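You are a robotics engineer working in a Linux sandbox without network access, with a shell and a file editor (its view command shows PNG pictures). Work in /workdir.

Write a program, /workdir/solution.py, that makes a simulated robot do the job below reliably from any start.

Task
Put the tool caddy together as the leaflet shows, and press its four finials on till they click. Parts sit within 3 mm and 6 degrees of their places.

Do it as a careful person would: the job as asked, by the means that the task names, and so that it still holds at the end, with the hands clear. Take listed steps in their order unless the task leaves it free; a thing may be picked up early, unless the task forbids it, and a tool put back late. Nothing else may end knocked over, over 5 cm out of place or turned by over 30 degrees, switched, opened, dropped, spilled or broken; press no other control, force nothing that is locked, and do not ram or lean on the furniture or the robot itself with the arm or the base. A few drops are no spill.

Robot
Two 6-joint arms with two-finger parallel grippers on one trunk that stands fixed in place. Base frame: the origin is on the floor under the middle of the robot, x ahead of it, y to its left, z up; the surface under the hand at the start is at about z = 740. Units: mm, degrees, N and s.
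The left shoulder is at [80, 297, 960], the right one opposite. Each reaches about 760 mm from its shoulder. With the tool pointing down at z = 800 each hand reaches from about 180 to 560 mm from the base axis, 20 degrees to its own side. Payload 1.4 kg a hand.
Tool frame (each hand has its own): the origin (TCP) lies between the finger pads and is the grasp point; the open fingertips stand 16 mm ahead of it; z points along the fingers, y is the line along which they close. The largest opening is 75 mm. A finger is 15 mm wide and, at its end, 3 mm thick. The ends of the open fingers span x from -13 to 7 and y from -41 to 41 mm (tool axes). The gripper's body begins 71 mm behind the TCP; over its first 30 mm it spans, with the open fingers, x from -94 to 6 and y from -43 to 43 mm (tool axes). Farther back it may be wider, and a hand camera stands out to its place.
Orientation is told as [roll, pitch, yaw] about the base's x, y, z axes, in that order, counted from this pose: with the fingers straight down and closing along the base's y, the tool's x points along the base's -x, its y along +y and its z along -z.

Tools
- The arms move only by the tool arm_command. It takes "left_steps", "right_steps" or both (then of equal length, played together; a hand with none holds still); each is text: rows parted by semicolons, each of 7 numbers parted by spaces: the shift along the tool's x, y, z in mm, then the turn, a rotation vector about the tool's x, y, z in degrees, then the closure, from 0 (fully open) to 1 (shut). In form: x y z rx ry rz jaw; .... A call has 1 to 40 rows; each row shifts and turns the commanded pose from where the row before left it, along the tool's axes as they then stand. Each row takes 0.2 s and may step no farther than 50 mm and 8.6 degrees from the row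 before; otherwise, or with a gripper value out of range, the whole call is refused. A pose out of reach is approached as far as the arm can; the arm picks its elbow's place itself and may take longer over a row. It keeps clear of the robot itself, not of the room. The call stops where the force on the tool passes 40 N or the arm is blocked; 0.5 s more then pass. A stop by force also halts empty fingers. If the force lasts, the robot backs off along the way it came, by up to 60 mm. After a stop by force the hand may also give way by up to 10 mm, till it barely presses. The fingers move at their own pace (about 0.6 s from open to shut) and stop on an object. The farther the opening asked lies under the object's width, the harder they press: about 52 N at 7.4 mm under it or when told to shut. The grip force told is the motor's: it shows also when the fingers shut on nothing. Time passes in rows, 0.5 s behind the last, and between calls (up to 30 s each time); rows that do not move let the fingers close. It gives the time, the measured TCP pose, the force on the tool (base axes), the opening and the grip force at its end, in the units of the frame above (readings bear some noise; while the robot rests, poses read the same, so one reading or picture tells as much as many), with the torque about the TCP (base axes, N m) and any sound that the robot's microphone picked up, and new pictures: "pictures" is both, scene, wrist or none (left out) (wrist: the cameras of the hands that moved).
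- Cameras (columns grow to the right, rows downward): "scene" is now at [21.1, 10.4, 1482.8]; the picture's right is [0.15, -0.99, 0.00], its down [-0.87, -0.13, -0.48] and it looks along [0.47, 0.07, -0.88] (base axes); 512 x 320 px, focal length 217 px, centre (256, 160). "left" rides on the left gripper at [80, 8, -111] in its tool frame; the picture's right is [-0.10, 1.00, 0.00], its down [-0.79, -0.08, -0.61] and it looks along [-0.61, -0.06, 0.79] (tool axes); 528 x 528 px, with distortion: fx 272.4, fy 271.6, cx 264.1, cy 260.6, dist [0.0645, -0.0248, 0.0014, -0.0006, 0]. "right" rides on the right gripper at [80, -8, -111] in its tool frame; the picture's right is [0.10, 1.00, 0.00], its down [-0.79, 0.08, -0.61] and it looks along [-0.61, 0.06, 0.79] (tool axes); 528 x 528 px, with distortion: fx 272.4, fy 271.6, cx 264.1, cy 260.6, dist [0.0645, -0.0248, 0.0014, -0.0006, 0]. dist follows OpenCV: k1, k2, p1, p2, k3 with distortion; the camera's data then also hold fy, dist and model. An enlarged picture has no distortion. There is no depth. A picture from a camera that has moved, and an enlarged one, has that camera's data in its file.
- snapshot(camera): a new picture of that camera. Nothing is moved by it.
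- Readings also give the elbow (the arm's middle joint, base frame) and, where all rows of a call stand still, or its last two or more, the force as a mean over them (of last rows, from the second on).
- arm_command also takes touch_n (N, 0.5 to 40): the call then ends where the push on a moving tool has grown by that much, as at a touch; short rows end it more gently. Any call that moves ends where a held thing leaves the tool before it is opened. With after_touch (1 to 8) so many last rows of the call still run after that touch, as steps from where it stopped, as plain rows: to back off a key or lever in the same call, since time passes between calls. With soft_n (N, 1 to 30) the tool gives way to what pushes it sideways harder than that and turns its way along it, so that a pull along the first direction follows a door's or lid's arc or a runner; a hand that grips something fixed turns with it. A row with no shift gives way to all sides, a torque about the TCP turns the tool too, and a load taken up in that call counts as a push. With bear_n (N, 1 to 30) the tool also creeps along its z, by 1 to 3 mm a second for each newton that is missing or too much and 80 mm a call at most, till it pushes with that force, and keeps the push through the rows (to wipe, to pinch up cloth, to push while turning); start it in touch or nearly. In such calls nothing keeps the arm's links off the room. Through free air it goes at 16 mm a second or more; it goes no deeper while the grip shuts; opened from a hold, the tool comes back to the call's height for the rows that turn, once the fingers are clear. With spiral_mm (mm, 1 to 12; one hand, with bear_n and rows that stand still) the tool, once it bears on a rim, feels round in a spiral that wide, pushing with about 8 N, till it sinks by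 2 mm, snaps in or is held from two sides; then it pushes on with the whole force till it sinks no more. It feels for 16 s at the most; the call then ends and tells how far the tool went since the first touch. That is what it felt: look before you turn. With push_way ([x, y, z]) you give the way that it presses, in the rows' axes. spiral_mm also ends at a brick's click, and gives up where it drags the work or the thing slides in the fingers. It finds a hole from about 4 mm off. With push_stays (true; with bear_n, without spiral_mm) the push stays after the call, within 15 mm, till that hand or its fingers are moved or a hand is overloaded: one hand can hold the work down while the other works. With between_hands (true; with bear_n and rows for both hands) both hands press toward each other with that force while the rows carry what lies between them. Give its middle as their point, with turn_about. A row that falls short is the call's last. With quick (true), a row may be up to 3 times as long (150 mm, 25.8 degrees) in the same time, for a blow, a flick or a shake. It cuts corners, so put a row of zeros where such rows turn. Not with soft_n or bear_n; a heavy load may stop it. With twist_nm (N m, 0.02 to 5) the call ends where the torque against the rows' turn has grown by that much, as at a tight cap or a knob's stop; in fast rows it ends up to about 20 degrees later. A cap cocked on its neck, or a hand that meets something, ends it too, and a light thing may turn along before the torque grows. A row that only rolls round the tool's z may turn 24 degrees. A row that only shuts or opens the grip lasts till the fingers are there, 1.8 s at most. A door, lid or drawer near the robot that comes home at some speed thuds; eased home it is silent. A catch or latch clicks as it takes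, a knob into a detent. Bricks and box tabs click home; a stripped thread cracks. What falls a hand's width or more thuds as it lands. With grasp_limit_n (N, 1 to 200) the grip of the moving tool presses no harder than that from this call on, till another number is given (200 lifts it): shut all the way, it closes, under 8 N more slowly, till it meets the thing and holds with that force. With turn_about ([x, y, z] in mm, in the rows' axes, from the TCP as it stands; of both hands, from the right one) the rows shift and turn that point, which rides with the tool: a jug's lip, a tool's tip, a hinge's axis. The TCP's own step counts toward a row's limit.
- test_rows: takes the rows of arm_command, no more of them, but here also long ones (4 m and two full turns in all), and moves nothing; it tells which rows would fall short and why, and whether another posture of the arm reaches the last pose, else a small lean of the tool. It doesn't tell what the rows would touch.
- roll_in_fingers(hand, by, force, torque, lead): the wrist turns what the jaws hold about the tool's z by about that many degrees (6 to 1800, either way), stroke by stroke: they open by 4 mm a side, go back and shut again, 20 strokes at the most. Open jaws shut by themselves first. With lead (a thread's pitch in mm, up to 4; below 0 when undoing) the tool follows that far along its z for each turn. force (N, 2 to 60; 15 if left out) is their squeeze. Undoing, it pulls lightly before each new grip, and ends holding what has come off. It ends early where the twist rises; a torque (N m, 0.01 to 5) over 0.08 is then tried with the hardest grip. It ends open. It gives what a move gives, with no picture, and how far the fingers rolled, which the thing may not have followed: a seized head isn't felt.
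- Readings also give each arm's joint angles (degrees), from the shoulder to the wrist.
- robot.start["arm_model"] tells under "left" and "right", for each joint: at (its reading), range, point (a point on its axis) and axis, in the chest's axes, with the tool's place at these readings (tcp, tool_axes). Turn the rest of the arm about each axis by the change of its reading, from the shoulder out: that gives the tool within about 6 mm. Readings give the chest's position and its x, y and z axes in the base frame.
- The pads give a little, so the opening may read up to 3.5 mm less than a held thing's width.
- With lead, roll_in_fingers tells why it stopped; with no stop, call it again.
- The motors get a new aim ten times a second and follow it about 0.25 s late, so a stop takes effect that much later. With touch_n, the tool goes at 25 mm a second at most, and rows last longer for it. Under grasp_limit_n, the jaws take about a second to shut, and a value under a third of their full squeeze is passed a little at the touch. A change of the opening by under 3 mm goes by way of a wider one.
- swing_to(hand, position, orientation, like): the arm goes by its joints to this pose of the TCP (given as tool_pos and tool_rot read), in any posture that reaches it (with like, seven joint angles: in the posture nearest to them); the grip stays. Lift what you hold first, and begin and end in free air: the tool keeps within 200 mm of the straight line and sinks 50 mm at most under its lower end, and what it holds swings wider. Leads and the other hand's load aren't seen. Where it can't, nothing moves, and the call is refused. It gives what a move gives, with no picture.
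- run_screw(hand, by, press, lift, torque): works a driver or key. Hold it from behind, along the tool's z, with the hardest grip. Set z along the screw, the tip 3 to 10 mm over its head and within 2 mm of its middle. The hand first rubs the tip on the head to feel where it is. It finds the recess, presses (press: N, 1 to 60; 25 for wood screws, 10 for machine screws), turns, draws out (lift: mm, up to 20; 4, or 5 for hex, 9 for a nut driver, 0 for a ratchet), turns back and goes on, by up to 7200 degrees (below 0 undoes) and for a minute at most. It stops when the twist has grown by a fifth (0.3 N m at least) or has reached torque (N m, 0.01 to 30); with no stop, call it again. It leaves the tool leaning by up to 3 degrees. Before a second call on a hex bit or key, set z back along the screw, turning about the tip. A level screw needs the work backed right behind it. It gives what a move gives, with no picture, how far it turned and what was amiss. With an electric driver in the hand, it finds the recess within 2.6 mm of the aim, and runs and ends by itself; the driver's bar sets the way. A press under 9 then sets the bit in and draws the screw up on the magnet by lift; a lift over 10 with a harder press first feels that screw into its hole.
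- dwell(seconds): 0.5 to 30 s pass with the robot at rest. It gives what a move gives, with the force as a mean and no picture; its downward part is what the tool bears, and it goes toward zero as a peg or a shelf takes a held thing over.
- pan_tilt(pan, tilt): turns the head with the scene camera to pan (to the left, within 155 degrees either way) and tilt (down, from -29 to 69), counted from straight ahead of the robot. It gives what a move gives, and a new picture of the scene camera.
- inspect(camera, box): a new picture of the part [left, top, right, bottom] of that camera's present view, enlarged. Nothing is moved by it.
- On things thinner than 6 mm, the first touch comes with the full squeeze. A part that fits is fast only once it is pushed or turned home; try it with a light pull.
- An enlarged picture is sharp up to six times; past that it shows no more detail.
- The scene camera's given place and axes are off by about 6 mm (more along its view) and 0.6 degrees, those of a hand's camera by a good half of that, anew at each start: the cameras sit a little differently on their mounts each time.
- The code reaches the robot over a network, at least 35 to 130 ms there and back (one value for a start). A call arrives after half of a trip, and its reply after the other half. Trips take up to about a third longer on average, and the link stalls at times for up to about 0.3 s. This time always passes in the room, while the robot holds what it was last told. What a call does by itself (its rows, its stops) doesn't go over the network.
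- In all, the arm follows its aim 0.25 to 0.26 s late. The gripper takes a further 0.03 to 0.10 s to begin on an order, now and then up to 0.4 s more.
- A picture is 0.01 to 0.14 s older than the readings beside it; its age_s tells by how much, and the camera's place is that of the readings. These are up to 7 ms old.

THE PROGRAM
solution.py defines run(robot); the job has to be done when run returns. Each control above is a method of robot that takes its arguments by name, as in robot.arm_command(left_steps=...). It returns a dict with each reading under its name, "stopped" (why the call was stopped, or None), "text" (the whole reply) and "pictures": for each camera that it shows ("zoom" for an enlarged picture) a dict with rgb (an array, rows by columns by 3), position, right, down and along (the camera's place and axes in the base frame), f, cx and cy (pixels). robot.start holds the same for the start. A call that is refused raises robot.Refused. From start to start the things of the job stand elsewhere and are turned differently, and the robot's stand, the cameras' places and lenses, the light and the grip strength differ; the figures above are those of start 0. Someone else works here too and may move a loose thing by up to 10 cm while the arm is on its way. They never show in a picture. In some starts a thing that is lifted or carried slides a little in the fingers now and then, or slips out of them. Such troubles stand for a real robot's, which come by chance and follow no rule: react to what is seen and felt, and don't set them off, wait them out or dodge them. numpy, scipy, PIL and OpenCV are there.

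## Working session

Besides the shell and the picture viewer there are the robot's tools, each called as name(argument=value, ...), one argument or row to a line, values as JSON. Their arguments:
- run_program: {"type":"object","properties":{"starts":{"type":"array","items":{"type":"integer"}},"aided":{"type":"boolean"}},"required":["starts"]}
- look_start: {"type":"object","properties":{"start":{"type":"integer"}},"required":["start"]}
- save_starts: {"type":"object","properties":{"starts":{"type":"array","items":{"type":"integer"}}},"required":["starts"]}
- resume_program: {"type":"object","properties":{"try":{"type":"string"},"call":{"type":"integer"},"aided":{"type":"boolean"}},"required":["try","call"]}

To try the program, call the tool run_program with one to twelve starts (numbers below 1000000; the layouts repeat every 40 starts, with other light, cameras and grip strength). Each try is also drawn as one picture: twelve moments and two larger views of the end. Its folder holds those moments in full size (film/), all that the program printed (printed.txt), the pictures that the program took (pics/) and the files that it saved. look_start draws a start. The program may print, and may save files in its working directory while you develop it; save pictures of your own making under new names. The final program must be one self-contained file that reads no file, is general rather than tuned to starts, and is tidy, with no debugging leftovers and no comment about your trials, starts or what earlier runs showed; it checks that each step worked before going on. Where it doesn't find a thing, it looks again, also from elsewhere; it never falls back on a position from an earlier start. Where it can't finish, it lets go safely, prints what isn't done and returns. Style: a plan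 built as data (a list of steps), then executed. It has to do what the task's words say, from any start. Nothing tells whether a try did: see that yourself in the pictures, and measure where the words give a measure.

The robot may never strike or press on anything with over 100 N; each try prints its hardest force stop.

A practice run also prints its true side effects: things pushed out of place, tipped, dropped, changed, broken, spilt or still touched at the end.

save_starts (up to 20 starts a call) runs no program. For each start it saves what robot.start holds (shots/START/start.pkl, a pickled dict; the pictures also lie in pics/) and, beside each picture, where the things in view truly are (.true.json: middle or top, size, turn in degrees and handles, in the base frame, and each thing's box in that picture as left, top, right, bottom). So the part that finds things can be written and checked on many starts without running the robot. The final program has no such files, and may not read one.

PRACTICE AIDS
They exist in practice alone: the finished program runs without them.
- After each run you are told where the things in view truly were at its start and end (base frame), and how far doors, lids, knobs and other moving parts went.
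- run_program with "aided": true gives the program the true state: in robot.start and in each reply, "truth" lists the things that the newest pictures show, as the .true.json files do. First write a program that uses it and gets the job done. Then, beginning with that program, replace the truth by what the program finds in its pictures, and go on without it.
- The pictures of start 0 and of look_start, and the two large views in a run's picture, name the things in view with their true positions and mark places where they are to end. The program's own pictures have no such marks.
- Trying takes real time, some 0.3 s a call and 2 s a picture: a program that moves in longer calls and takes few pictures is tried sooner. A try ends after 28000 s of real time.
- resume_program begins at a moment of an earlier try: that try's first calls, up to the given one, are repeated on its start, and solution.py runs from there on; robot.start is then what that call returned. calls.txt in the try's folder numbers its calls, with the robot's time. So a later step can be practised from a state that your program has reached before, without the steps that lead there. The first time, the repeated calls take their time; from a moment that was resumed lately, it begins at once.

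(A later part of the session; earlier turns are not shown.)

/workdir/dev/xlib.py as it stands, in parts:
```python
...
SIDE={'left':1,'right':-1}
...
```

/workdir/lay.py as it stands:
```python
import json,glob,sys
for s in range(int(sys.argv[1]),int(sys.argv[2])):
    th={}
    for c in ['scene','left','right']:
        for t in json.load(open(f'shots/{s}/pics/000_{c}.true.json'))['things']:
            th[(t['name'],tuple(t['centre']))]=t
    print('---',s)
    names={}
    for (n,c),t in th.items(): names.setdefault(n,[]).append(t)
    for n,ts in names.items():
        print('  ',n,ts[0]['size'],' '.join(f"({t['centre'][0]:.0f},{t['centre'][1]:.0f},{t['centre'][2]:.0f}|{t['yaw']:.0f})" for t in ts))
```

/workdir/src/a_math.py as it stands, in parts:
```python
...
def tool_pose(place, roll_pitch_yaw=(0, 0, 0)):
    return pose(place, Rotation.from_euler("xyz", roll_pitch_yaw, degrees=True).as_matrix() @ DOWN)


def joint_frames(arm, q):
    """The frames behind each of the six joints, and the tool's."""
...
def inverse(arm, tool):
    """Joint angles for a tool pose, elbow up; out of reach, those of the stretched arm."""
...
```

```bash
cd /workdir; python lay.py 0 20 | cut -c1-200; cat dev/e4.py dev/t3.py
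```

```text
--- 0
   caddy base [204.0, 144.0, 16.0] (406,79,748|-66)
   grooved post [22.0, 22.0, 95.0] (449,-109,793|-102) (437,-165,793|168) (424,-222,793|-12) (412,-279,793|-102)
   cross divider [99.0, 6.0, 62.0] (285,377,777|-101) (326,369,777|-101)
   short panel [95.0, 6.0, 70.0] (367,361,781|-101) (409,354,781|-101)
   long panel [155.0, 6.0, 70.0] (450,346,781|-101) (491,338,781|-101)
   handle board [158.0, 6.0, 122.0] (533,331,807|-101)
   turned finial [26.0, 26.0, 25.0] (561,34,753|-20) (245,214,753|-156) (251,-160,753|30) (249,-79,753|-6)
--- 1
   caddy base [204.0, 144.0, 16.0] (424,135,748|151)
   grooved post [22.0, 22.0, 95.0] (487,-73,793|-84) (493,-131,793|-174) (500,-188,793|6) (506,-246,793|-84)
   cross divider [99.0, 6.0, 62.0] (361,388,777|-95) (403,384,777|-95)
   short panel [95.0, 6.0, 70.0] (445,380,781|-95) (486,376,781|-95)
   long panel [155.0, 6.0, 70.0] (528,372,781|-95) (570,368,781|-95)
   handle board [158.0, 6.0, 122.0] (612,364,807|-95)
   turned finial [26.0, 26.0, 25.0] (422,-11,753|-106) (576,-121,753|26) (357,-78,753|-110) (622,-287,753|-58)
--- 2
   caddy base [204.0, 144.0, 16.0] (432,107,748|14)
   grooved post [22.0, 22.0, 95.0] (580,-40,793|-107) (563,-96,793|163) (547,-151,793|-17)
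   cross divider [99.0, 6.0, 62.0] (343,411,777|-104) (384,401,777|-104)
   short panel [95.0, 6.0, 70.0] (425,391,781|-104) (465,381,781|-104)
   long panel [155.0, 6.0, 70.0] (506,371,781|-104) (547,361,781|-104)
   handle board [158.0, 6.0, 122.0] (588,351,807|-104)
   turned finial [26.0, 26.0, 25.0] (403,-122,753|-119) (663,-145,753|-147) (537,-322,753|-159)
   panel rack [80.0, 290.0, 20.0] (465,381,750|-104)
   post rack [220.0, 52.0, 20.0] (555,-124,750|-107)
--- 3
   caddy base [204.0, 144.0, 16.0] (520,26,748|34)
   grooved post [22.0, 22.0, 95.0] (595,-219,793|-108) (576,-274,793|162) (540,-384,793|-108)
   cross divider [99.0, 6.0, 62.0] (489,234,777|-84) (531,238,777|-84)
   short panel [95.0, 6.0, 70.0] (572,243,781|-84) (614,248,781|-84)
   long panel [155.0, 6.0, 70.0] (656,252,781|-84) (698,257,781|-84)
   handle board [158.0, 6.0, 122.0] (739,262,807|-84)
   turned finial [26.0, 26.0, 25.0] (456,-185,753|145) (518,-460,753|86) (389,-134,753|75) (459,-454,753|-146)
   post rack [220.0, 52.0, 20.0] (567,-302,750|-108)
--- 4
   caddy base [204.0, 144.0, 16.0] (517,2,748|16)
   grooved post [22.0, 22.0, 95.0] (412,-161,793|-73) (429,-216,793|-163) (445,-272,793|17) (462,-327,793|-73)
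   cross divider [99.0, 6.0, 62.0] (352,294,777|-84) (394,298,777|-84)
   short panel [95.0, 6.0, 70.0] (436,302,781|-84) (477,307,781|-84)
   long panel [155.0, 6.0, 70.0] (519,311,781|-84) (561,315,781|-84)
   handle board [158.0, 6.0, 122.0] (603,320,807|-84)
   turned finial [26.0, 26.0, 25.0] (548,-312,753|-59) (274,-453,753|126) (324,-334,753|-68) (298,-63,753|-46)
--- 5
   caddy base [204.0, 144.0, 16.0] (331,149,748|-173)
   grooved post [22.0, 22.0, 95.0] (378,-87,793|-77) (391,-143,793|-167) (404,-200,793|13) (417,-256,793|-77)
   cross divider [99.0, 6.0, 62.0] (274,423,777|-96) (315,418,777|-96)
   short panel [95.0, 6.0, 70.0] (357,414,781|-96) (399,409,781|-96)
   long panel [155.0, 6.0, 70.0] (440,405,781|-96) (482,400,781|-96)
   handle board [158.0, 6.0, 122.0] (524,395,807|-96)
   turned finial [26.0, 26.0, 25.0] (384,23,753|40) (481,27,753|-132) (456,-319,753|180) (311,-7,753|-134)
--- 6
   caddy base [204.0, 144.0, 16.0] (459,191,748|-172)
   grooved post [22.0, 22.0, 95.0] (536,-88,793|-115) (511,-140,793|155) (487,-193,793|-25) (462,-246,793|-115)
   cross divider [99.0, 6.0, 62.0] (252,369,777|-81) (293,376,777|-81)
   short panel [95.0, 6.0, 70.0] (335,383,781|-81) (376,390,781|-81)
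   long panel [155.0, 6.0, 70.0] (418,396,781|-81) (459,403,781|-81)
   handle board [158.0, 6.0, 122.0] (500,410,807|-81)
   turned finial [26.0, 26.0, 25.0] (333,-171,753|-38) (509,-9,753|58) (230,200,753|169) (376,-250,753|-97)
--- 7
   caddy base [204.0, 144.0, 16.0] (358,35,748|-18)
   grooved post [22.0, 22.0, 95.0] (438,-243,793|-111) (417,-297,793|159) (396,-351,793|-21) (375,-405,793|-111)
   cross divider [99.0, 6.0, 62.0] (362,305,777|-99) (404,299,777|-99)
   short panel [95.0, 6.0, 70.0] (445,292,781|-99) (487,286,781|-99)
   long panel [155.0, 6.0, 70.0] (528,280,781|-99) (570,274,781|-99)
   handle board [158.0, 6.0, 122.0] (611,267,807|-99)
   turned finial [26.0, 26.0, 25.0] (447,-165,753|-78) (348,-101,753|-20) (299,-203,753|-70) (301,-359,753|36)
--- 8
   caddy base [204.0, 144.0, 16.0] (539,99,748|84)
   grooved post [22.0, 22.0, 95.0] (556,-126,793|-89) (558,-184,793|-179) (559,-242,793|1) (561,-300,793|-89)
   cross divider [99.0, 6.0, 62.0] (361,382,777|-101) (402,374,777|-101)
   short panel [95.0, 6.0, 70.0] (443,366,781|-101) (484,359,781|-101)
   long panel [155.0, 6.0, 70.0] (526,351,781|-101) (567,343,781|-101)
   handle board [158.0, 6.0, 122.0] (608,335,807|-101)
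   turned finial [26.0, 26.0, 25.0] (323,-155,753|94) (377,-52,753|101) (645,-59,753|-173) (417,-122,753|157)
--- 9
   caddy base [204.0, 144.0, 16.0] (390,60,748|17)
   grooved post [22.0, 22.0, 95.0] (421,-133,793|-101) (410,-190,793|169) (399,-247,793|-11) (389,-304,793|-101)
   cross divider [99.0, 6.0, 62.0] (339,307,777|-89) (381,308,777|-89)
   short panel [95.0, 6.0, 70.0] (423,308,781|-89) (465,309,781|-89)
   long panel [155.0, 6.0, 70.0] (507,309,781|-89) (549,310,781|-89)
   handle board [158.0, 6.0, 122.0] (591,310,807|-89)
   turned finial [26.0, 26.0, 25.0] (444,197,753|114) (231,177,753|-155) (542,9,753|-94) (285,-211,753|-135)
--- 10
   caddy base [204.0, 144.0, 16.0] (486,81,748|156)
   grooved post [22.0, 22.0, 95.0] (491,-83,793|-111) (470,-137,793|159) (449,-191,793|-21) (428,-245,793|-111)
   cross divider [99.0, 6.0, 62.0] (254,382,777|-114) (292,365,777|-114)
   short panel [95.0, 6.0, 70.0] (330,348,781|-114) (369,331,781|-114)
   long panel [155.0, 6.0, 70.0] (407,315,781|-114) (446,298,781|-114)
   handle board [158.0, 6.0, 122.0] (484,281,807|-114)
   turned finial [26.0, 26.0, 25.0] (281,-284,753|64) (624,-125,753|55) (237,29,753|-13) (430,-431,753|60)
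--- 11
   caddy base [204.0, 144.0, 16.0] (339,101,748|-133)
   grooved post [22.0, 22.0, 95.0] (413,-150,793|-104) (399,-206,793|166) (385,-262,793|-14) (371,-319,793|-104)
   cross divider [99.0, 6.0, 62.0] (371,401,777|-113) (410,385,777|-113)
   short panel [95.0, 6.0, 70.0] (448,368,781|-113) (487,352,781|-113)
   long panel [155.0, 6.0, 70.0] (525,335,781|-113) (564,318,781|-113)
   handle board [158.0, 6.0, 122.0] (603,302,807|-113)
   turned finial [26.0, 26.0, 25.0] (528,-96,753|67) (521,-267,753|84) (648,-297,753|158) (350,-59,753|156)
--- 12
   caddy base [204.0, 144.0, 16.0] (468,-19,748|152)
   grooved post [22.0, 22.0, 95.0] (559,-215,793|-112) (538,-269,793|158) (516,-323,793|-22) (495,-377,793|-112)
   cross divider [99.0, 6.0, 62.0] (260,276,777|-72) (300,289,777|-72)
   short panel [95.0, 6.0, 70.0] (340,302,781|-72) (380,315,781|-72)
   long panel [155.0, 6.0, 70.0] (420,328,781|-72) (460,341,781|-72)
   handle board [158.0, 6.0, 122.0] (500,354,807|-72)
   turned finial [26.0, 26.0, 25.0] (333,-257,753|-159) (389,130,753|-165) (292,-412,753|77) (397,-227,753|121)
--- 13
   caddy base [204.0, 144.0, 16.0] (479,15,748|-106)
   grooved post [22.0, 22.0, 95.0] (508,-171,793|-97) (501,-228,793|173) (493,-286,793|-7) (486,-343,793|-97)
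   cross divider [99.0, 6.0, 62.0] (325,317,777|-100) (367,310,777|-100)
   short panel [95.0, 6.0, 70.0] (408,302,781|-100) (450,295,781|-100)
   long panel [155.0, 6.0, 70.0] (491,288,781|-100) (532,281,781|-100)
   handle board [158.0, 6.0, 122.0] (574,274,807|-100)
   turned finial [26.0, 26.0, 25.0] (589,-309,753|-151) (325,-36,753|-85) (301,-270,753|-103) (418,-203,753|-161)
--- 14
   caddy base [204.0, 144.0, 16.0] (459,66,748|171)
   grooved post [22.0, 22.0, 95.0] (498,-151,793|-85) (509,-267,793|5) (515,-325,793|-85)
   cross divider [99.0, 6.0, 62.0] (413,342,777|-110) (452,328,777|-110)
   short panel [95.0, 6.0, 70.0] (491,313,781|-110) (531,299,781|-110)
   long panel [155.0, 6.0, 70.0] (570,284,781|-110) (610,269,781|-110)
   handle board [158.0, 6.0, 122.0] (649,255,807|-110)
   turned finial [26.0, 26.0, 25.0] (322,190,753|-150) (268,-371,753|9) (340,-272,753|125) (577,-158,753|69)
   post rack [220.0, 52.0, 20.0] (507,-238,750|-85)
--- 15
   caddy base [204.0, 144.0, 16.0] (496,114,748|-163)
   grooved post [22.0, 22.0, 95.0] (494,-162,793|-88) (496,-220,793|-178) (498,-278,793|2) (500,-336,793|-88)
   cross divider [99.0, 6.0, 62.0] (355,308,777|-84) (397,312,777|-84)
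   short panel [95.0, 6.0, 70.0] (439,316,781|-84) (480,321,781|-84)
   long panel [155.0, 6.0, 70.0] (522,325,781|-84) (564,329,781|-84)
   handle board [158.0, 6.0, 122.0] (606,333,807|-84)
   turned finial [26.0, 26.0, 25.0] (596,-136,753|-122) (556,-53,753|10) (591,-382,753|163) (432,-198,753|-124)
--- 16
   caddy base [204.0, 144.0, 16.0] (461,59,748|93)
   grooved post [22.0, 22.0, 95.0] (455,-133,793|-59) (485,-183,793|-149) (515,-232,793|31) (545,-282,793|-59)
   cross divider [99.0, 6.0, 62.0] (351,392,777|-119) (388,371,777|-119)
   short panel [95.0, 6.0, 70.0] (425,351,781|-119) (461,330,781|-119)
   long panel [155.0, 6.0, 70.0] (498,310,781|-119) (534,289,781|-119)
   handle board [158.0, 6.0, 122.0] (571,269,807|-119)
   turned finial [26.0, 26.0, 25.0] (593,-2,753|118) (325,6,753|-156) (385,-420,753|-50) (381,-357,753|17)
--- 17
   caddy base [204.0, 144.0, 16.0] (269,133,748|30)
   grooved post [22.0, 22.0, 95.0] (412,-201,793|-81) (420,-258,793|-171) (429,-316,793|9) (438,-373,793|-81)
   cross divider [99.0, 6.0, 62.0] (282,351,777|-85) (324,355,777|-85)
   short panel [95.0, 6.0, 70.0] (366,359,781|-85) (408,362,781|-85)
   long panel [155.0, 6.0, 70.0] (449,366,781|-85) (491,370,781|-85)
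   handle board [158.0, 6.0, 122.0] (533,373,807|-85)
   turned finial [26.0, 26.0, 25.0] (332,-65,753|43) (244,-151,753|12) (519,-122,753|-115) (248,-264,753|53)
--- 18
   caddy base [204.0, 144.0, 16.0] (363,55,748|145)
   grooved post [22.0, 22.0, 95.0] (271,-196,793|-61) (299,-247,793|-151) (327,-298,793|29) (355,-349,793|-61)
   cross divider [99.0, 6.0, 62.0] (297,327,777|-99) (339,321,777|-99)
   short panel [95.0, 6.0, 70.0] (381,314,781|-99) (422,308,781|-99)
   long panel [155.0, 6.0, 70.0] (464,302,781|-99) (505,295,781|-99)
   handle board [158.0, 6.0, 122.0] (547,289,807|-99)
   turned finial [26.0, 26.0, 25.0] (203,-126,753|-92) (360,-127,753|8) (520,-263,753|62)
   post rack [220.0, 52.0, 20.0] (313,-272,750|-61)
--- 19
   caddy base [204.0, 144.0, 16.0] (281,77,748|-64)
   grooved post [22.0, 22.0, 95.0] (382,-124,793|-77) (395,-181,793|-167) (407,-237,793|13) (420,-294,793|-77)
   cross divider [99.0, 6.0, 62.0] (176,304,777|-77) (217,313,777|-77)
   short panel [95.0, 6.0, 70.0] (258,323,781|-77) (299,332,781|-77)
   long panel [155.0, 6.0, 70.0] (340,341,781|-77) (381,351,781|-77)
   handle board [158.0, 6.0, 122.0] (422,360,807|-77)
   turned finial [26.0, 26.0, 25.0] (501,-172,753|179) (247,-231,753|-179) (296,-134,753|-149) (343,-387,753|17)
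def run(robot):
    H={h:Hand(robot,h) for h in SIDE};log=[]
    tr=robot.start['truth']
    base=[t for t in tr if t['name']=='caddy base'][0];c=np.array(base['centre'])
    def rec(h,tag,pic=False,box=None):
        p=None
        if pic: p=list((robot.snapshot(camera=h.n) if box is None else robot.inspect(camera=h.n,box=box))['pictures'].values())[0]
        log.append((tag,h.n,h.cmd.copy(),{k:v for k,v in h.last.items() if k!='pictures'},p))
    def park(h): h.go(tool([230,430*SIDE[h.n],1000],[0,0,35*SIDE[h.n]]))
    for h in H.values(): park(h)
    for h in H.values():
        s=SIDE[h.n]
        h.go(tool([300,200*s,960]));T=tool([c[0]+10,c[1]-20,880] if s==1 else [330,-60,900],[0,0,-30*s]);h.go(T,hold=5);q0=ik(h.n,T);st=np.array([.25,.25,-.25,.5,.5,.5])
        for i,k in enumerate(list(range(0,10))+list(range(10,-10,-1))+list(range(-10,1))):
            h.go(fk(h.n,q0+k*st),hold=1);rec(h,'stair',i%2==0 and s==1)
        for k in (10,-10,0):
            h.go(fk(h.n,q0+k*st));rec(h,'step')
            for i in range(6): h.last=robot.dwell(seconds=.5 if i<4 else 3);rec(h,'step')
        h.go(tool([300,200*s,960]));park(h)
    L,R=H['left'],H['right']
    d=[t for t in tr if t['name']=='handle board'][0];Fr=pose([*d['centre'][:2],0],rv([0,0,d['yaw']+90]))
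    for p,o,box in [((-200,0,920),(0,0,0),None),((-270,0,880),(0,-15,0),None),((-130,-20,930),(0,-10,0),None),((-60,-90,920),(0,0,70),None),((-140,-60,920),(0,0,80),None)]:
        T=Fr@tool(p,o)
        if feasible('left',T): L.go(T,hold=4);rec(L,'rack',True);rec(L,'rack',True,[132,60,396,324])
    park(L)
    d=[t for t in tr if t['name']=='grooved post'][0];Fr=pose([*d['centre'][:2],0],rv([0,0,d['yaw']+90]))
    R.go(tool([330,-200,950]))
    for p,o in [((0,-30,885),(0,0,0)),((-30,-30,880),(0,-20,0)),((0,-60,885),(0,0,50))]:
        T=Fr@tool(p,o)
        if feasible('right',T): R.go(T,hold=4);rec(R,'post',True);rec(R,'post',True,[184,120,344,280])
    pickle.dump(log,open('e4.pkl','wb'))
from lib import *
from scipy.optimize import least_squares
E=pickle.load(open('armerr.pkl','rb'))
# gravity-like features
def grav(h,q):
    F=joint_frames(h,q);s=SIDE[h]
    ax=[F[0][:3,2]*-s,F[1][:3,1],F[2][:3,1],F[3][:3,1],F[4][:3,0]*s,F[5][:3,2]*s]
    ms=[(1,1.3,(0,0,130)),(2,1.0,(130,0,50)),(3,.45,(0,0,-50)),(4,.4,(0,0,-10)),(5,.7,(0,0,-80))]
    return np.array([sum(np.cross(carry(F[k],c)-F[j][:3,3],[0,0,-9.81*m])@ax[j] for k,m,c in ms if k>=j)/1000 for j in range(6)])
for s in E:
  for h in SIDE:
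    R=[r for r in E[s] if r[0]==h and norm(r[3][:2,3]-E[s][0][3][:2,3])<1]
    if len(R)<6: continue
    raw=[]
    for _,T,C,B,cmd,P in R:
        M=B@inv(P);raw.append(np.r_[(M@T)[:3,3]-T[:3,3],turn_of(M)])
    raw=np.array(raw);print(s,h,'raw mean',raw.mean(0),'sd',raw.std(0))
    def res(x,mode):
        out=[]
        for _,T,C,B,cmd,P in R:
            q=inverse(h,T);g=grav(h,q);sg=np.tanh((inverse(h,cmd)-q)/.2)
            Tt=forward(h,q+x[:6]+(x[15:21]*g if mode>0 else 0)-(x[21:27]*sg if mode>1 else 0))
            Bw=flat(x[6],x[7],0,0)@B@spin(z=x[8])
            Tm=Bw@inv(P)@C@pose(x[9:12],turn(x[12:15]))@inv(C)@T
            out+=[*(Tt[:3,3]-Tm[:3,3]),*(turn_of(Tt[:3,:3]@Tm[:3,:3].T)*4)]
        return np.r_[out,x[:6]/3*.3,x[6:9]/.4*.3,x[9:12]/2*.3,x[12:15]/.3*.3,x[15:21]/.5*.3,x[21:]/.3*.3]
    for mode in (0,1,2):
        f=least_squares(res,np.zeros(27),args=(mode,));r=f.fun[:-27].reshape(-1,6)
        print('   ',mode,'rms',np.sqrt((r**2).mean(0))/[1,1,1,4,4,4],'off',f.x[:6],'cam',f.x[9:15],*( ['flex',f.x[15:21]] if mode==1 else ['play',f.x[21:]] if mode==2 else []))
```

View /workdir/start0/pics/000_scene.png

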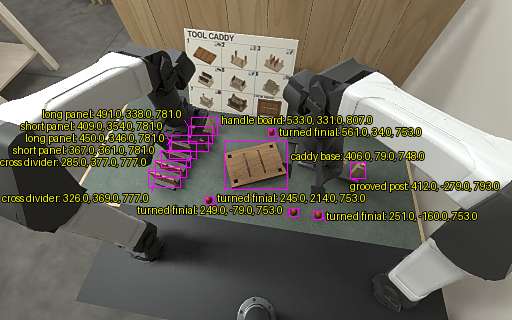

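```bash
cd /workdir; ls runs/003_start5/pics runs/008_start0/pics runs/002_start1/pics | head -120; cat dev/mont.py
```

```text
runs/002_start1/pics:
000_left.json
000_left.png
000_right.json
000_right.png
000_scene.json
000_scene.png

runs/003_start5/pics:
000_left.json
000_left.png
000_right.json
000_right.png
000_scene.json
000_scene.png
001_zoom.json
001_zoom.png
002_zoom.json
002_zoom.png
003_zoom.json
003_zoom.png
004_zoom.json
004_zoom.png
005_zoom.json
005_zoom.png
006_zoom.json
006_zoom.png
007_zoom.json
007_zoom.png
008_zoom.json
008_zoom.png
009_zoom.json
009_zoom.png
010_zoom.json
010_zoom.png

runs/008_start0/pics:
000_left.json
000_left.png
000_right.json
000_right.png
000_scene.json
000_scene.png
007_left.json
007_left.png
011_left.json
011_left.png
014_left.json
014_left.png
017_left.json
017_left.png
021_left.json
021_left.png
024_left.json
024_left.png
028_left.json
028_left.png
031_left.json
031_left.png
034_left.json
034_left.png
038_left.json
038_left.png
041_left.json
041_left.png
045_left.json
045_left.png
048_left.json
048_left.png
051_left.json
051_left.png
055_left.json
055_left.png
058_left.json
058_left.png
062_left.json
062_left.png
065_left.json
065_left.png
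068_left.json
068_left.png
072_left.json
072_left.png
075_left.json
075_left.png
184_left.json
184_left.png
185_zoom.json
185_zoom.png
187_left.json
187_left.png
188_zoom.json
188_zoom.png
191_left.json
191_left.png
192_zoom.json
192_zoom.png
194_left.json
194_left.png
195_zoom.json
195_zoom.png
197_left.json
197_left.png
198_zoom.json
198_zoom.png
203_right.json
203_right.png
204_zoom.json
204_zoom.png
206_right.json
206_right.png
207_zoom.json
207_zoom.png
209_right.json
209_right.png
210_zoom.json
210_zoom.png
import sys
from PIL import Image,ImageDraw
out,cols,scale=sys.argv[1],int(sys.argv[2]),float(sys.argv[3]);fs=sys.argv[4:]
ims=[Image.open(f).convert('RGB') for f in fs]
ims=[i.resize((int(i.width*scale),int(i.height*scale)),Image.LANCZOS) for i in ims]
w=max(i.width for i in ims);h=max(i.height for i in ims)
W=Image.new('RGB',(w*cols,h*((len(ims)+cols-1)//cols)))
for k,(i,f) in enumerate(zip(ims,fs)):
    ImageDraw.Draw(i).text((3,3),f.split('/')[-1],fill=(255,255,0));W.paste(i,((k%cols)*w,(k//cols)*h))
W.save(out)
```

```bash
cd /workdir; python dev/mont.py pics/m.png 3 1 runs/003_start5/pics/00[1-6]_zoom.png; python dev/mont.py pics/m2.png 3 0.9 runs/008_start0/pics/{184_left,194_left,198_zoom,203_right,204_zoom,210_zoom}.png
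```

```text
(no output)
```

View /workdir/pics/m.png

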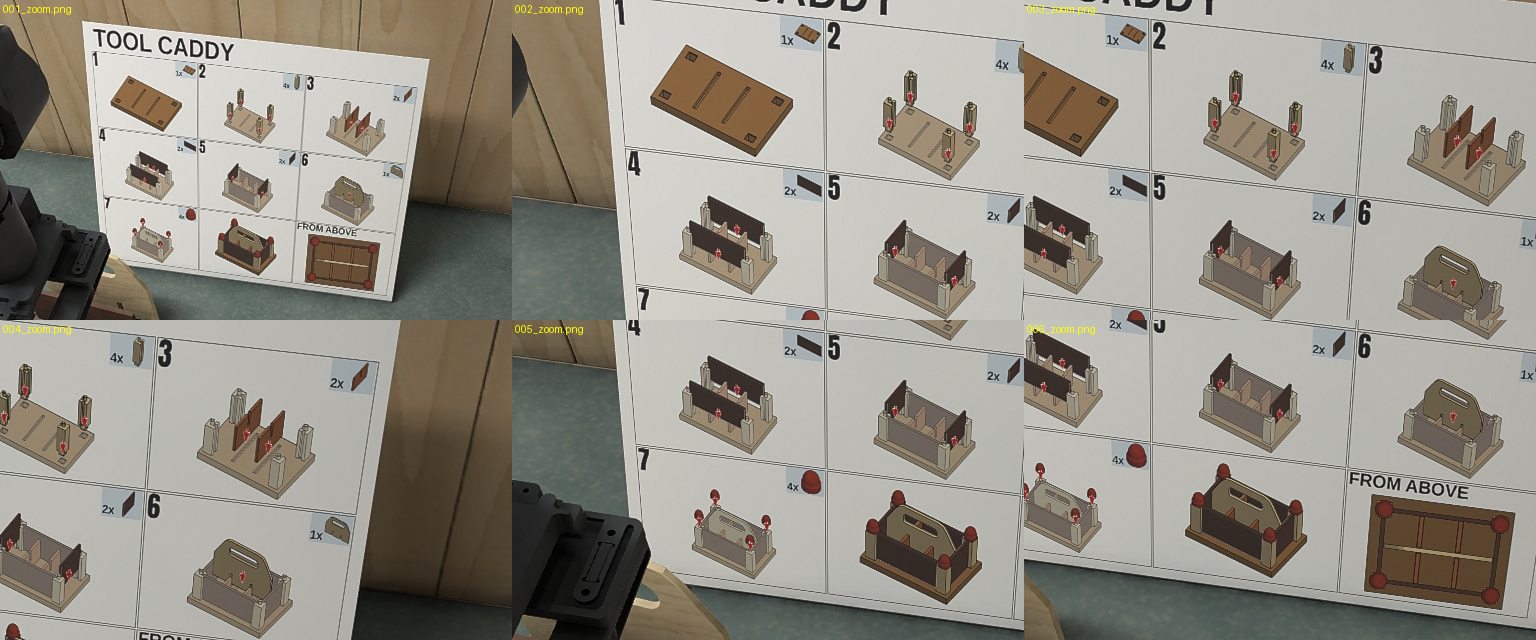

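View /workdir/pics/m2.png

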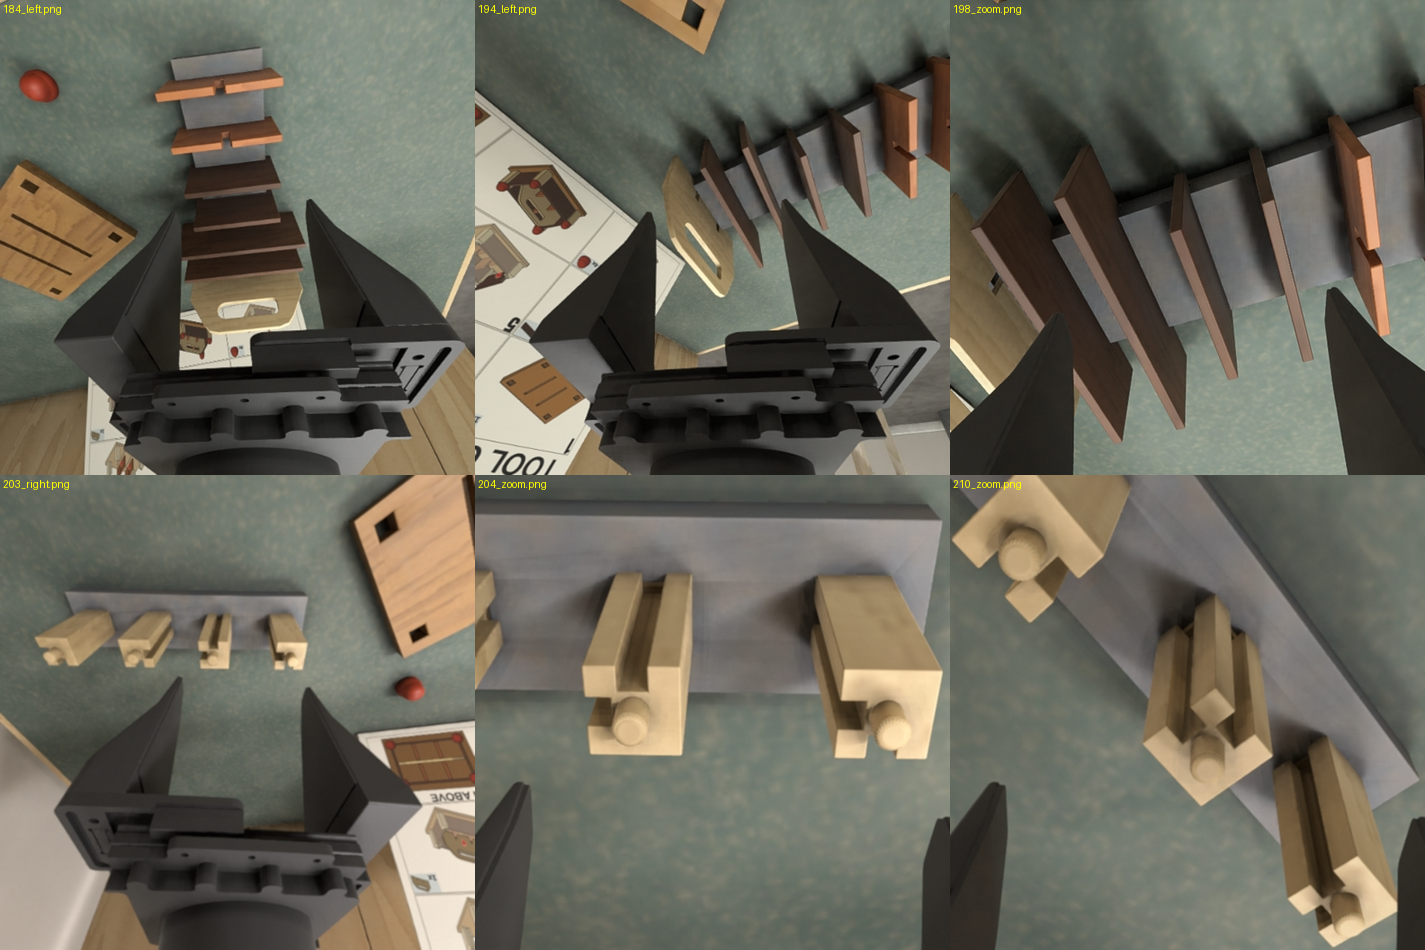

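```bash
cd /workdir/dev; python t3.py 2>&1 | grep -v '^    0' | cut -c1-220; cat e5.py; tail -30 ../runs/010_start0/printed.txt | cut -c1-200
```

```text
0 left raw mean [-1.96 -9.89 -2.1   0.3  -3.85 -1.93] sd [2.1  1.76 1.44 0.27 0.34 0.33]
    1 rms [0.65 1.09 0.27 0.12 0.12 0.25] off [ 1.92 -3.31  3.11 -3.12  2.16 -0.85] cam [ 2.4   2.81 -7.59 -0.34  0.   -0.17] flex [ 0.    0.11 -0.19  1.02  1.44  0.  ]
    2 rms [0.58 0.83 0.34 0.1  0.1  0.05] off [ 1.86 -3.41  2.4  -3.37  2.14 -1.17] cam [ 2.54  1.57 -7.25 -0.33  0.01 -0.17] play [0.13 0.05 0.09 0.07 0.12 0.12]
0 right raw mean [  2.18 -10.54  -1.76  -1.72   0.92  -6.3 ] sd [3.74 3.32 1.1  0.7  0.56 0.22]
    1 rms [0.52 0.6  0.64 0.15 0.12 0.22] off [-0.6   2.24  2.19  1.64  1.22  5.69] cam [ 3.32  0.2   6.38 -0.28  0.14 -0.17] flex [-0.   -0.1  -0.51  0.17  0.85  0.  ]
    2 rms [0.28 0.23 0.44 0.08 0.06 0.05] off [-0.59  2.4   0.46  1.97  1.23  5.79] cam [ 3.49 -0.09  3.82 -0.26  0.1  -0.2 ] play [0.25 0.08 0.02 0.04 0.12 0.01]
7 left raw mean [-1.28 -6.24  0.05  0.59 -3.81 -1.13] sd [0.84 1.15 1.56 0.27 0.22 0.36]
    1 rms [0.61 0.78 0.74 0.19 0.15 0.26] off [ 1.88 -2.81 -1.07 -3.39  2.85 -1.17] cam [ 2.03 -0.11  2.08 -0.1   0.1  -0.05] flex [-0.    0.16  0.6   0.44  0.93  0.  ]
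    2 rms [0.54 0.62 0.73 0.16 0.1  0.09] off [ 1.86 -2.9   0.25 -3.59  2.81 -1.26] cam [ 2.02 -0.96  2.47 -0.09  0.08 -0.07] play [0.08 0.13 0.11 0.14 0.1  0.19]
7 right raw mean [ 2.22 -2.36 -0.97 -0.36 -0.27 -1.42] sd [1.81 1.46 0.74 0.19 0.29 0.29]
    1 rms [0.83 0.74 0.68 0.15 0.14 0.29] off [-0.28 -0.17  3.17 -0.87  0.61  1.2 ] cam [ 2.89 -2.55  1.87 -0.14  0.01 -0.16] flex [ 0.    0.   -0.38  0.75  1.63  0.  ]
    2 rms [0.63 0.68 0.66 0.14 0.14 0.24] off [-0.37  0.03  2.81 -0.73  0.57  1.18] cam [ 2.64 -2.31  0.99 -0.11 -0.   -0.17] play [ 0.15  0.02 -0.01  0.05  0.02  0.04]
9 left raw mean [-4.1  -1.07  2.88 -0.69  0.17  1.06] sd [2.09 3.47 1.06 0.44 0.41 0.22]
    1 rms [0.69 0.79 0.65 0.17 0.13 0.21] off [ 0.12 -1.17  0.35 -0.46 -0.62  0.5 ] cam [ 1.37  0.99  3.26 -0.33  0.3   0.12] flex [0.   0.06 0.01 1.11 1.05 0.  ]
    2 rms [0.49 0.35 0.49 0.1  0.08 0.05] off [ 0.08 -1.87 -0.68 -0.72 -0.67  0.4 ] cam [ 1.36 -0.43  3.83 -0.3   0.29  0.14] play [0.16 0.13 0.11 0.15 0.15 0.08]
18 left raw mean [ 0.69  3.85  3.96  3.38 -0.87 -0.66] sd [1.47 2.84 1.3  0.27 0.51 0.42]
    1 rms [0.79 0.87 0.69 0.12 0.17 0.29] off [ 0.86  1.99 -3.86  0.86  3.14  0.68] cam [ 0.03 -2.79  7.   -0.41  0.06  0.03] flex [-0.   -0.12  0.64  0.96  0.31  0.  ]
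    2 rms [0.5  0.4  0.51 0.08 0.09 0.07] off [ 0.82  1.18 -2.85  1.12  3.08  0.34] cam [ 0.64 -3.03  5.81 -0.37  0.03 -0.01] play [0.23 0.13 0.03 0.1  0.12 0.12]
18 right raw mean [ 0.33  3.67 -3.47  0.07 -1.09 -1.93] sd [3.58 2.62 0.97 0.29 0.22 0.23]
    1 rms [0.78 0.82 0.6  0.15 0.11 0.26] off [ 0.48 -1.43  2.61 -1.28  0.98  2.09] cam [ 0.19 -1.04 -4.85  0.03 -0.05 -0.04] flex [ 0.    0.09 -0.33  0.83  0.49  0.  ]
    2 rms [0.31 0.18 0.47 0.05 0.03 0.04] off [ 0.48 -1.46  1.81 -1.16  0.97  2.15] cam [ 0.25 -1.66 -5.1   0.07 -0.06 -0.07] play [0.2  0.1  0.09 0.12 0.15 0.13]
def run(robot):
    log=[]
    try: go(robot,log)
    finally: pickle.dump(log,open('e5.pkl','wb'))
def go(robot,log):
    t0=time.time();rng=np.random.default_rng(0)
    H={h:Hand(robot,h) for h in SIDE}
    H['right'].go(tool([230,-430,1000],[0,0,-35]))
    h=H['left'];n='left'
    def rec(tag,tgt): log.append((tag,tgt.copy(),h.cmd.copy(),{k:v for k,v in h.last.items() if k not in('pictures','truth')}))
    def path(qs,hold):
        rows=[];P=h.cmd
        for q in qs:
            Q=fk(n,q);D=inv(P)@Q
            if np.linalg.norm(D[:3,3])>48 or np.linalg.norm(vr(D[:3,:3]))>8.4:
                M=fk(n,(q+ik(n,P))/2);D=inv(P)@M;rows.append([*D[:3,3],*vr(D[:3,:3]),0]);D=inv(M)@Q
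            rows.append([*D[:3,3],*vr(D[:3,:3]),0]);P=Q
        h.rows(rows+[[0]*7]*hold)
    T=tool([340,40,930],[0,0,-10]);h.go(T,hold=4);q0=ik(n,T)
    band=np.array([.45,1.5,1.,.75,.8,.8]);dn=ik(n,tool([340,40,920],[0,0,-10]))-q0;print(q0,dn)
    sg=np.sign(dn);sg[[0,4,5]]=1
    for name,back,steps in (('D1',1.0,2),('D2',1.0,6),('D3',2.0,3)):
        for k in range(14):
            q=q0+(rng.normal(size=6)*.15 if k>=7 else 0)
            a=q-sg*(band+back*np.array([.6,1,1,1,1,1]));b=q+sg*band
            path([a]*3+[a+(b-a)*(i+1)/steps for i in range(steps)],3);rec(name,fk(n,q))
    for name,reps,dec in (('G1',1,np.linspace(2.2,.5,14)),('G2',2,np.linspace(1.6,.7,14))):
        for k in range(10):
            q=q0+rng.normal(size=6)*.4
            path([q+sg*band*a*(-1)**i for i,a in enumerate(dec) for _ in range(reps)]+[q],2);rec(name,fk(n,q))
    print('real',time.time()-t0,h.last['t'])
    for j in range(6):
        for amp in (1.0,1.3,1.6,2.0):
            q=ik(n,h.read());path([q],2);rec(f'P0 {j} {amp}',fk(n,q))
            for k in range(3):
                q=ik(n,h.read());e=np.eye(6)[j]*band*amp*(1 if amp in(1.0,1.6) else -1)
                path([q+e,q],1);rec(f'P {j} {amp}',fk(n,q))
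    print('real',time.time()-t0,h.last['t'])
    h.last=robot.swing_to(hand='left',position=[340,60,930],orientation=[0,0,-10]);h.cmd=tool([340,60,930],[0,0,-10]);h.show('swing');print(h.last['text'][:300])
    h.rows([[0]*7]*5);h.show()
    pickle.dump(log,open('e5.pkl','wb'))
[39.62 34.   71.7  74.29 90.   29.62] [ 0.    0.13  2.06 -2.2   0.    0.  ]
real 194.4454836845398 233.1
real 297.0504539012909 350.4
swing t=351.5 pos [335.1  62.8 921.7] off [-4.9  2.8 -8.3] rot off [2.6  2.19 0.65] F [ 5.  -5.5  0.7] open 75.0 
t: 351.5
left_tool_pos: [335.1, 62.8, 921.7]
left_tool_rot: [2.2, 2.6, -9.3]
left_ft_force: [5.0, -5.5, 0.7]
left_ft_torque: [0.03, 0.0, 0.08]
left_opening: 75.0
left_gripper_force: 0.0
left_joint angles: [37.8, 33.1, 0.0, 75.6, 74.7, 90.7, 28.5]
left_elbow: [192.2, 198.1, 1183.5]
right_tool_pos: [2
 t=353.1 pos [339.8  59.3 923.9] off [-0.2 -0.7 -6.1] rot off [1.45 0.77 0.49] F [ 5.1 -5.   1.5] open 75.0 
```

```bash
cd /workdir; ls runs/005_start0/pics | grep -v json | tr '\n' ' '; python - <<'E'
import pickle
s=pickle.load(open('shots/0/start.pkl','rb'))
print([k for k in s]); print(s['text'][:1500]); print({k:(v if k!='rgb' else 0) for k,v in s['pictures']['scene'].items()})
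print(s['arm_model']['left'])
E
```

```text
000_left.png 000_right.png 000_scene.png 003_scene.png 006_left.png 009_zoom.png 011_zoom.png 013_zoom.png 016_zoom.png 019_left.png 022_left.png 025_left.png 027_left.png 029_left.png 032_left.png 034_left.png 037_left.png 039_left.png 047_right.png 049_zoom.png 051_zoom.png 054_zoom.png 056_zoom.png 060_right.png 063_right.png 065_right.png 068_right.png 070_right.png 073_right.png 075_right.png 078_right.png 080_right.png ['stopped', 'text', 't', 'left_tool_pos', 'left_tool_rot', 'left_ft_force', 'left_ft_torque', 'left_opening', 'left_gripper_force', 'left_joint angles', 'left_elbow', 'right_tool_pos', 'right_tool_rot', 'right_ft_force', 'right_ft_torque', 'right_opening', 'right_gripper_force', 'right_joint angles', 'right_elbow', 'chest position', 'chest axes', 'head pan, tilt', 'pictures', 'arm_model']
t: 0.0
left_tool_pos: [300.1, 260.4, 975.8]
left_tool_rot: [0.8, 0.0, -0.4]
left_ft_force: [0.0, -0.4, 0.0]
left_ft_torque: [0.04, 0.0, 0.0]
left_opening: 75.0
left_gripper_force: 0.0
left_joint angles: [8.5, 3.3, 0.0, 102.1, 74.6, 90.8, 8.0]
left_elbow: [94.6, 294.3, 1223.6]
right_tool_pos: [260.9, -70.1, 996.5]
right_tool_rot: [0.6, 0.3, 0.9]
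right_ft_force: [-1.5, -0.5, -0.5]
right_ft_torque: [0.05, 0.01, 0.01]
right_opening: 74.9
right_gripper_force: 0.0
right_joint angles: [43.0, 14.0, 0.0, 85.1, 80.6, 89.4, 42.1]
right_elbow: [121.3, -242.8, 1215.8]
chest position: [0.2, 0.0, 960.0]
chest axes: [[1.0, 0.0004, 0.0], [-0.0004, 1.0, 0.0], [0.0, 0.0, 1.0]]
head pan, tilt: [8.8, 61.4]
{'position': array([  21.1,   10.4, 1482.8]), 'right': array([ 0.153 , -0.9882,  0.    ]), 'down': array([-0.8677, -0.1343, -0.4786]), 'along': array([ 0.4729,  0.0732, -0.878 ]), 'f': 216.8, 'cx': 256.0, 'cy': 160.0, 'age_s': 0.048, 'rgb': 0}
{'at': [8.48, 3.31, 0.0, 102.15, 74.64, 90.76, 8.04], 'range': [[-148.0, 173.0], [-88.0, 118.0], [0.0, 0.0], [2.0, 175.0], [-88.0, 88.0], [2.0, 178.0], [-118.0, 118.0]], 'point': [[60.0, 300.0, -40.9], [79.8, 297.0, 0.0], [79.8, 297.0, 0.0], [94.9, 294.8, 263.6], [344.2, 257.6, 256.1], [383.2, 251.8, 182.0], [344.1, 258.1, 146.8]], 'axis': [[0.0, 0.0, -1.0], [0.1474, 0.9891, 0.0], [0.0, 0.0, 0.0], [0.1474, 0.9891, 0.0], [0.1474, 0.9891, 0.0], [0.9891, -0.1474, -0.0018], [-0.0002, -0.0134, 0.9999]], 'slides': [False, False, False, False, False, False, False], 'tcp': [300.1, 260.2, 15.8], 'tool_axes': [[-1.0, 0.0076, -0.0001], [0.0076, 0.9999, 0.0134], [0.0002, 0.0134, -0.9999]]}
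```

```bash
cd /workdir; ls runs/008_start0/film; python dev/mont.py pics/m.png 2 1 $(ls runs/008_start0/film/* | tail -4)
```

```text
00_0s.png
01_18s.png
02_29s.png
03_45s.png
04_63s.png
05_82s.png
06_94s.png
07_113s.png
08_134s.png
09_161s.png
10_180s.png
11_210s.png
```

View /workdir/pics/m.png

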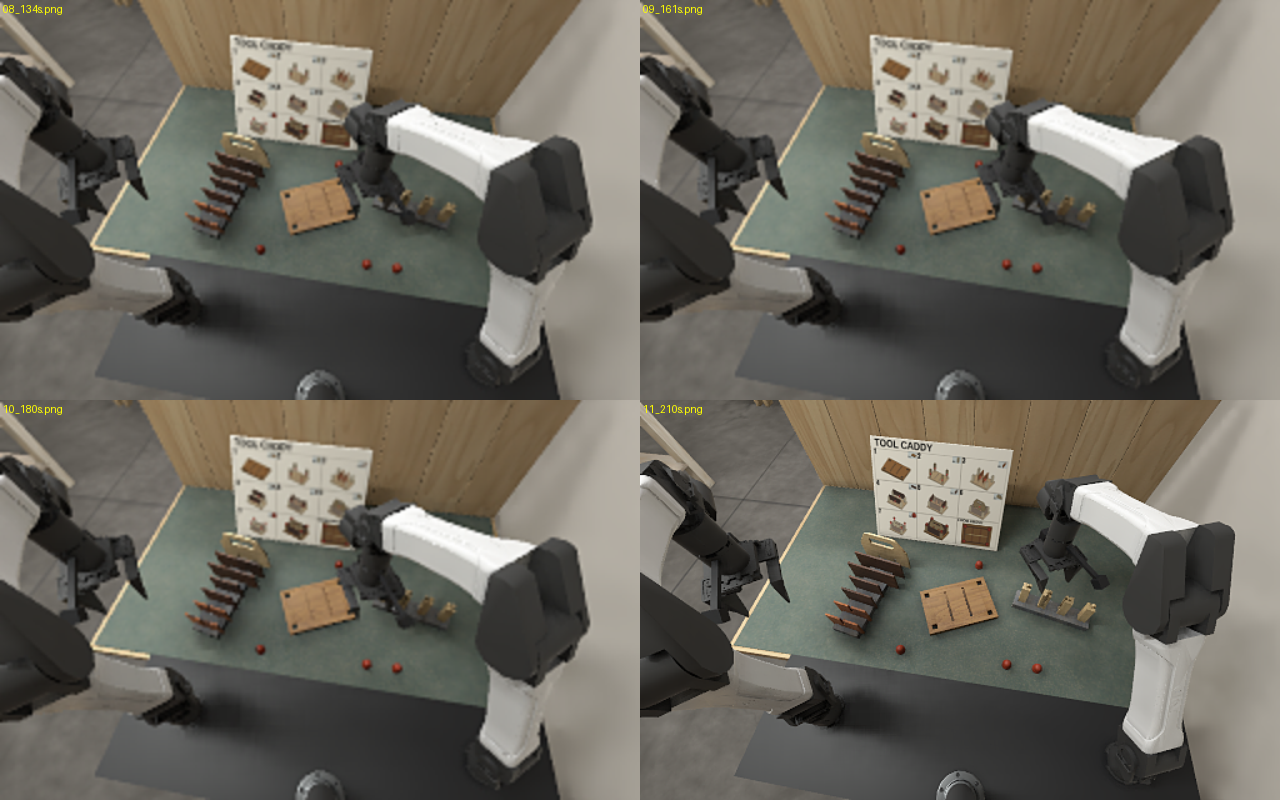

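```bash
cd /workdir/dev; cat > t4.py <<'E'
from lib import *
def jac(h,q):
    F=joint_frames(h,q);s=SIDE[h]
    ax=[F[0][:3,2]*-s,F[1][:3,1],F[2][:3,1],F[3][:3,1],F[4][:3,0]*s,F[5][:3,2]*s]
    return np.array([np.r_[np.cross(a,F[-1][:3,3]-F[j][:3,3])/1000,a] for j,a in enumerate(ax)])
def show(name,rows):
    X=[];Y=[]
    for h,cmd,L in rows:
        q=inverse(h,tool_pose(L[h+'_tool_pos'],L[h+'_tool_rot']));X.append(inverse(h,cmd)-q)
        Y.append(jac(h,q)@np.r_[L[h+'_ft_force'],L[h+'_ft_torque']])
    X=np.array(X);Y=np.array(Y);print(name,len(X))
    for j in range(6):
        p=np.polyfit(X[:,j],Y[:,j],1);r=Y[:,j]-np.polyval(p,X[:,j]);print('  j',j+1,'Nm/deg %.3f bias deg %.2f resid deg %.2f  range'%(p[0],p[1]/p[0],r.std()/abs(p[0])),np.percentile(X[:,j],[2,50,98]))
show('e5',[('left',c,L) for t,g,c,L in pickle.load(open('../runs/010_start0/e5.pkl','rb'))])
for s in (0,5):
  for h in SIDE: show(f'e4 {s} {h}',[(n,c,L) for t,n,c,L,p in pickle.load(open(f'../runs/008_start{s}/e4.pkl','rb')) if n==h])
E
python t4.py
```

```text
e5 158
  j 1 Nm/deg -0.714 bias deg -0.04 resid deg 0.29  range [-0.13  0.01  0.54]
  j 2 Nm/deg -0.958 bias deg -0.42 resid deg 0.62  range [-0.62 -0.    1.36]
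  j 3 Nm/deg -0.873 bias deg -1.36 resid deg 1.16  range [-0.09  0.39  1.96]
  j 4 Nm/deg 0.664 bias deg 1.35 resid deg 0.99  range [-1.36 -0.29  0.2 ]
  j 5 Nm/deg 0.034 bias deg 1.26 resid deg 2.89  range [-0.18  0.    0.8 ]
  j 6 Nm/deg -0.011 bias deg 7.72 resid deg 6.65  range [-0.16  0.02  1.06]
e4 0 left 72
  j 1 Nm/deg -0.475 bias deg 0.08 resid deg 0.45  range [-0.65 -0.01  0.66]
  j 2 Nm/deg 0.654 bias deg 0.41 resid deg 0.73  range [-2.11  0.28  1.62]
  j 3 Nm/deg -1.917 bias deg 0.12 resid deg 0.44  range [-1.56 -0.4   1.5 ]
  j 4 Nm/deg 1.915 bias deg 0.03 resid deg 0.60  range [-1.05  0.3   1.16]
  j 5 Nm/deg 0.063 bias deg -0.07 resid deg 1.50  range [-0.93  0.28  1.06]
  j 6 Nm/deg -0.109 bias deg 0.09 resid deg 0.83  range [-1.08  0.3   1.14]
e4 0 right 68
  j 1 Nm/deg -0.533 bias deg 0.05 resid deg 0.34  range [-0.54  0.12  0.57]
  j 2 Nm/deg 0.517 bias deg 0.40 resid deg 0.61  range [-1.91  0.38  1.59]
  j 3 Nm/deg -2.106 bias deg 0.21 resid deg 0.26  range [-1.67 -0.71  1.02]
  j 4 Nm/deg 1.503 bias deg -0.00 resid deg 0.55  range [-0.99  0.46  1.11]
  j 5 Nm/deg 0.090 bias deg -0.05 resid deg 1.13  range [-0.87  0.52  1.27]
  j 6 Nm/deg -0.153 bias deg 0.07 resid deg 0.53  range [-0.87  0.34  1.16]
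e4 5 left 72
  j 1 Nm/deg -0.572 bias deg 0.07 resid deg 0.31  range [-0.57 -0.01  0.63]
  j 2 Nm/deg 0.419 bias deg 0.58 resid deg 0.62  range [-1.8   0.31  1.27]
  j 3 Nm/deg -2.163 bias deg -0.03 resid deg 0.23  range [-1.22 -0.55  1.02]
  j 4 Nm/deg 1.239 bias deg 0.28 resid deg 0.72  range [-1.25  0.    0.96]
  j 5 Nm/deg 0.061 bias deg 0.07 resid deg 1.67  range [-1.06  0.28  1.27]
  j 6 Nm/deg -0.103 bias deg 0.13 resid deg 0.76  range [-1.16  0.42  1.05]
e4 5 right 68
  j 1 Nm/deg -0.427 bias deg 0.19 resid deg 0.42  range [-0.49 -0.08  0.52]
  j 2 Nm/deg 0.473 bias deg 0.55 resid deg 0.64  range [-1.83  0.41  1.54]
  j 3 Nm/deg -1.722 bias deg 0.05 resid deg 0.49  range [-1.83 -0.35  1.07]
  j 4 Nm/deg 1.232 bias deg 0.05 resid deg 0.74  range [-1.12  0.2   1.34]
  j 5 Nm/deg 0.050 bias deg 0.37 resid deg 1.87  range [-0.86  0.33  1.08]
  j 6 Nm/deg -0.140 bias deg 0.17 resid deg 0.47  range [-1.04 -0.05  1.2 ]
```

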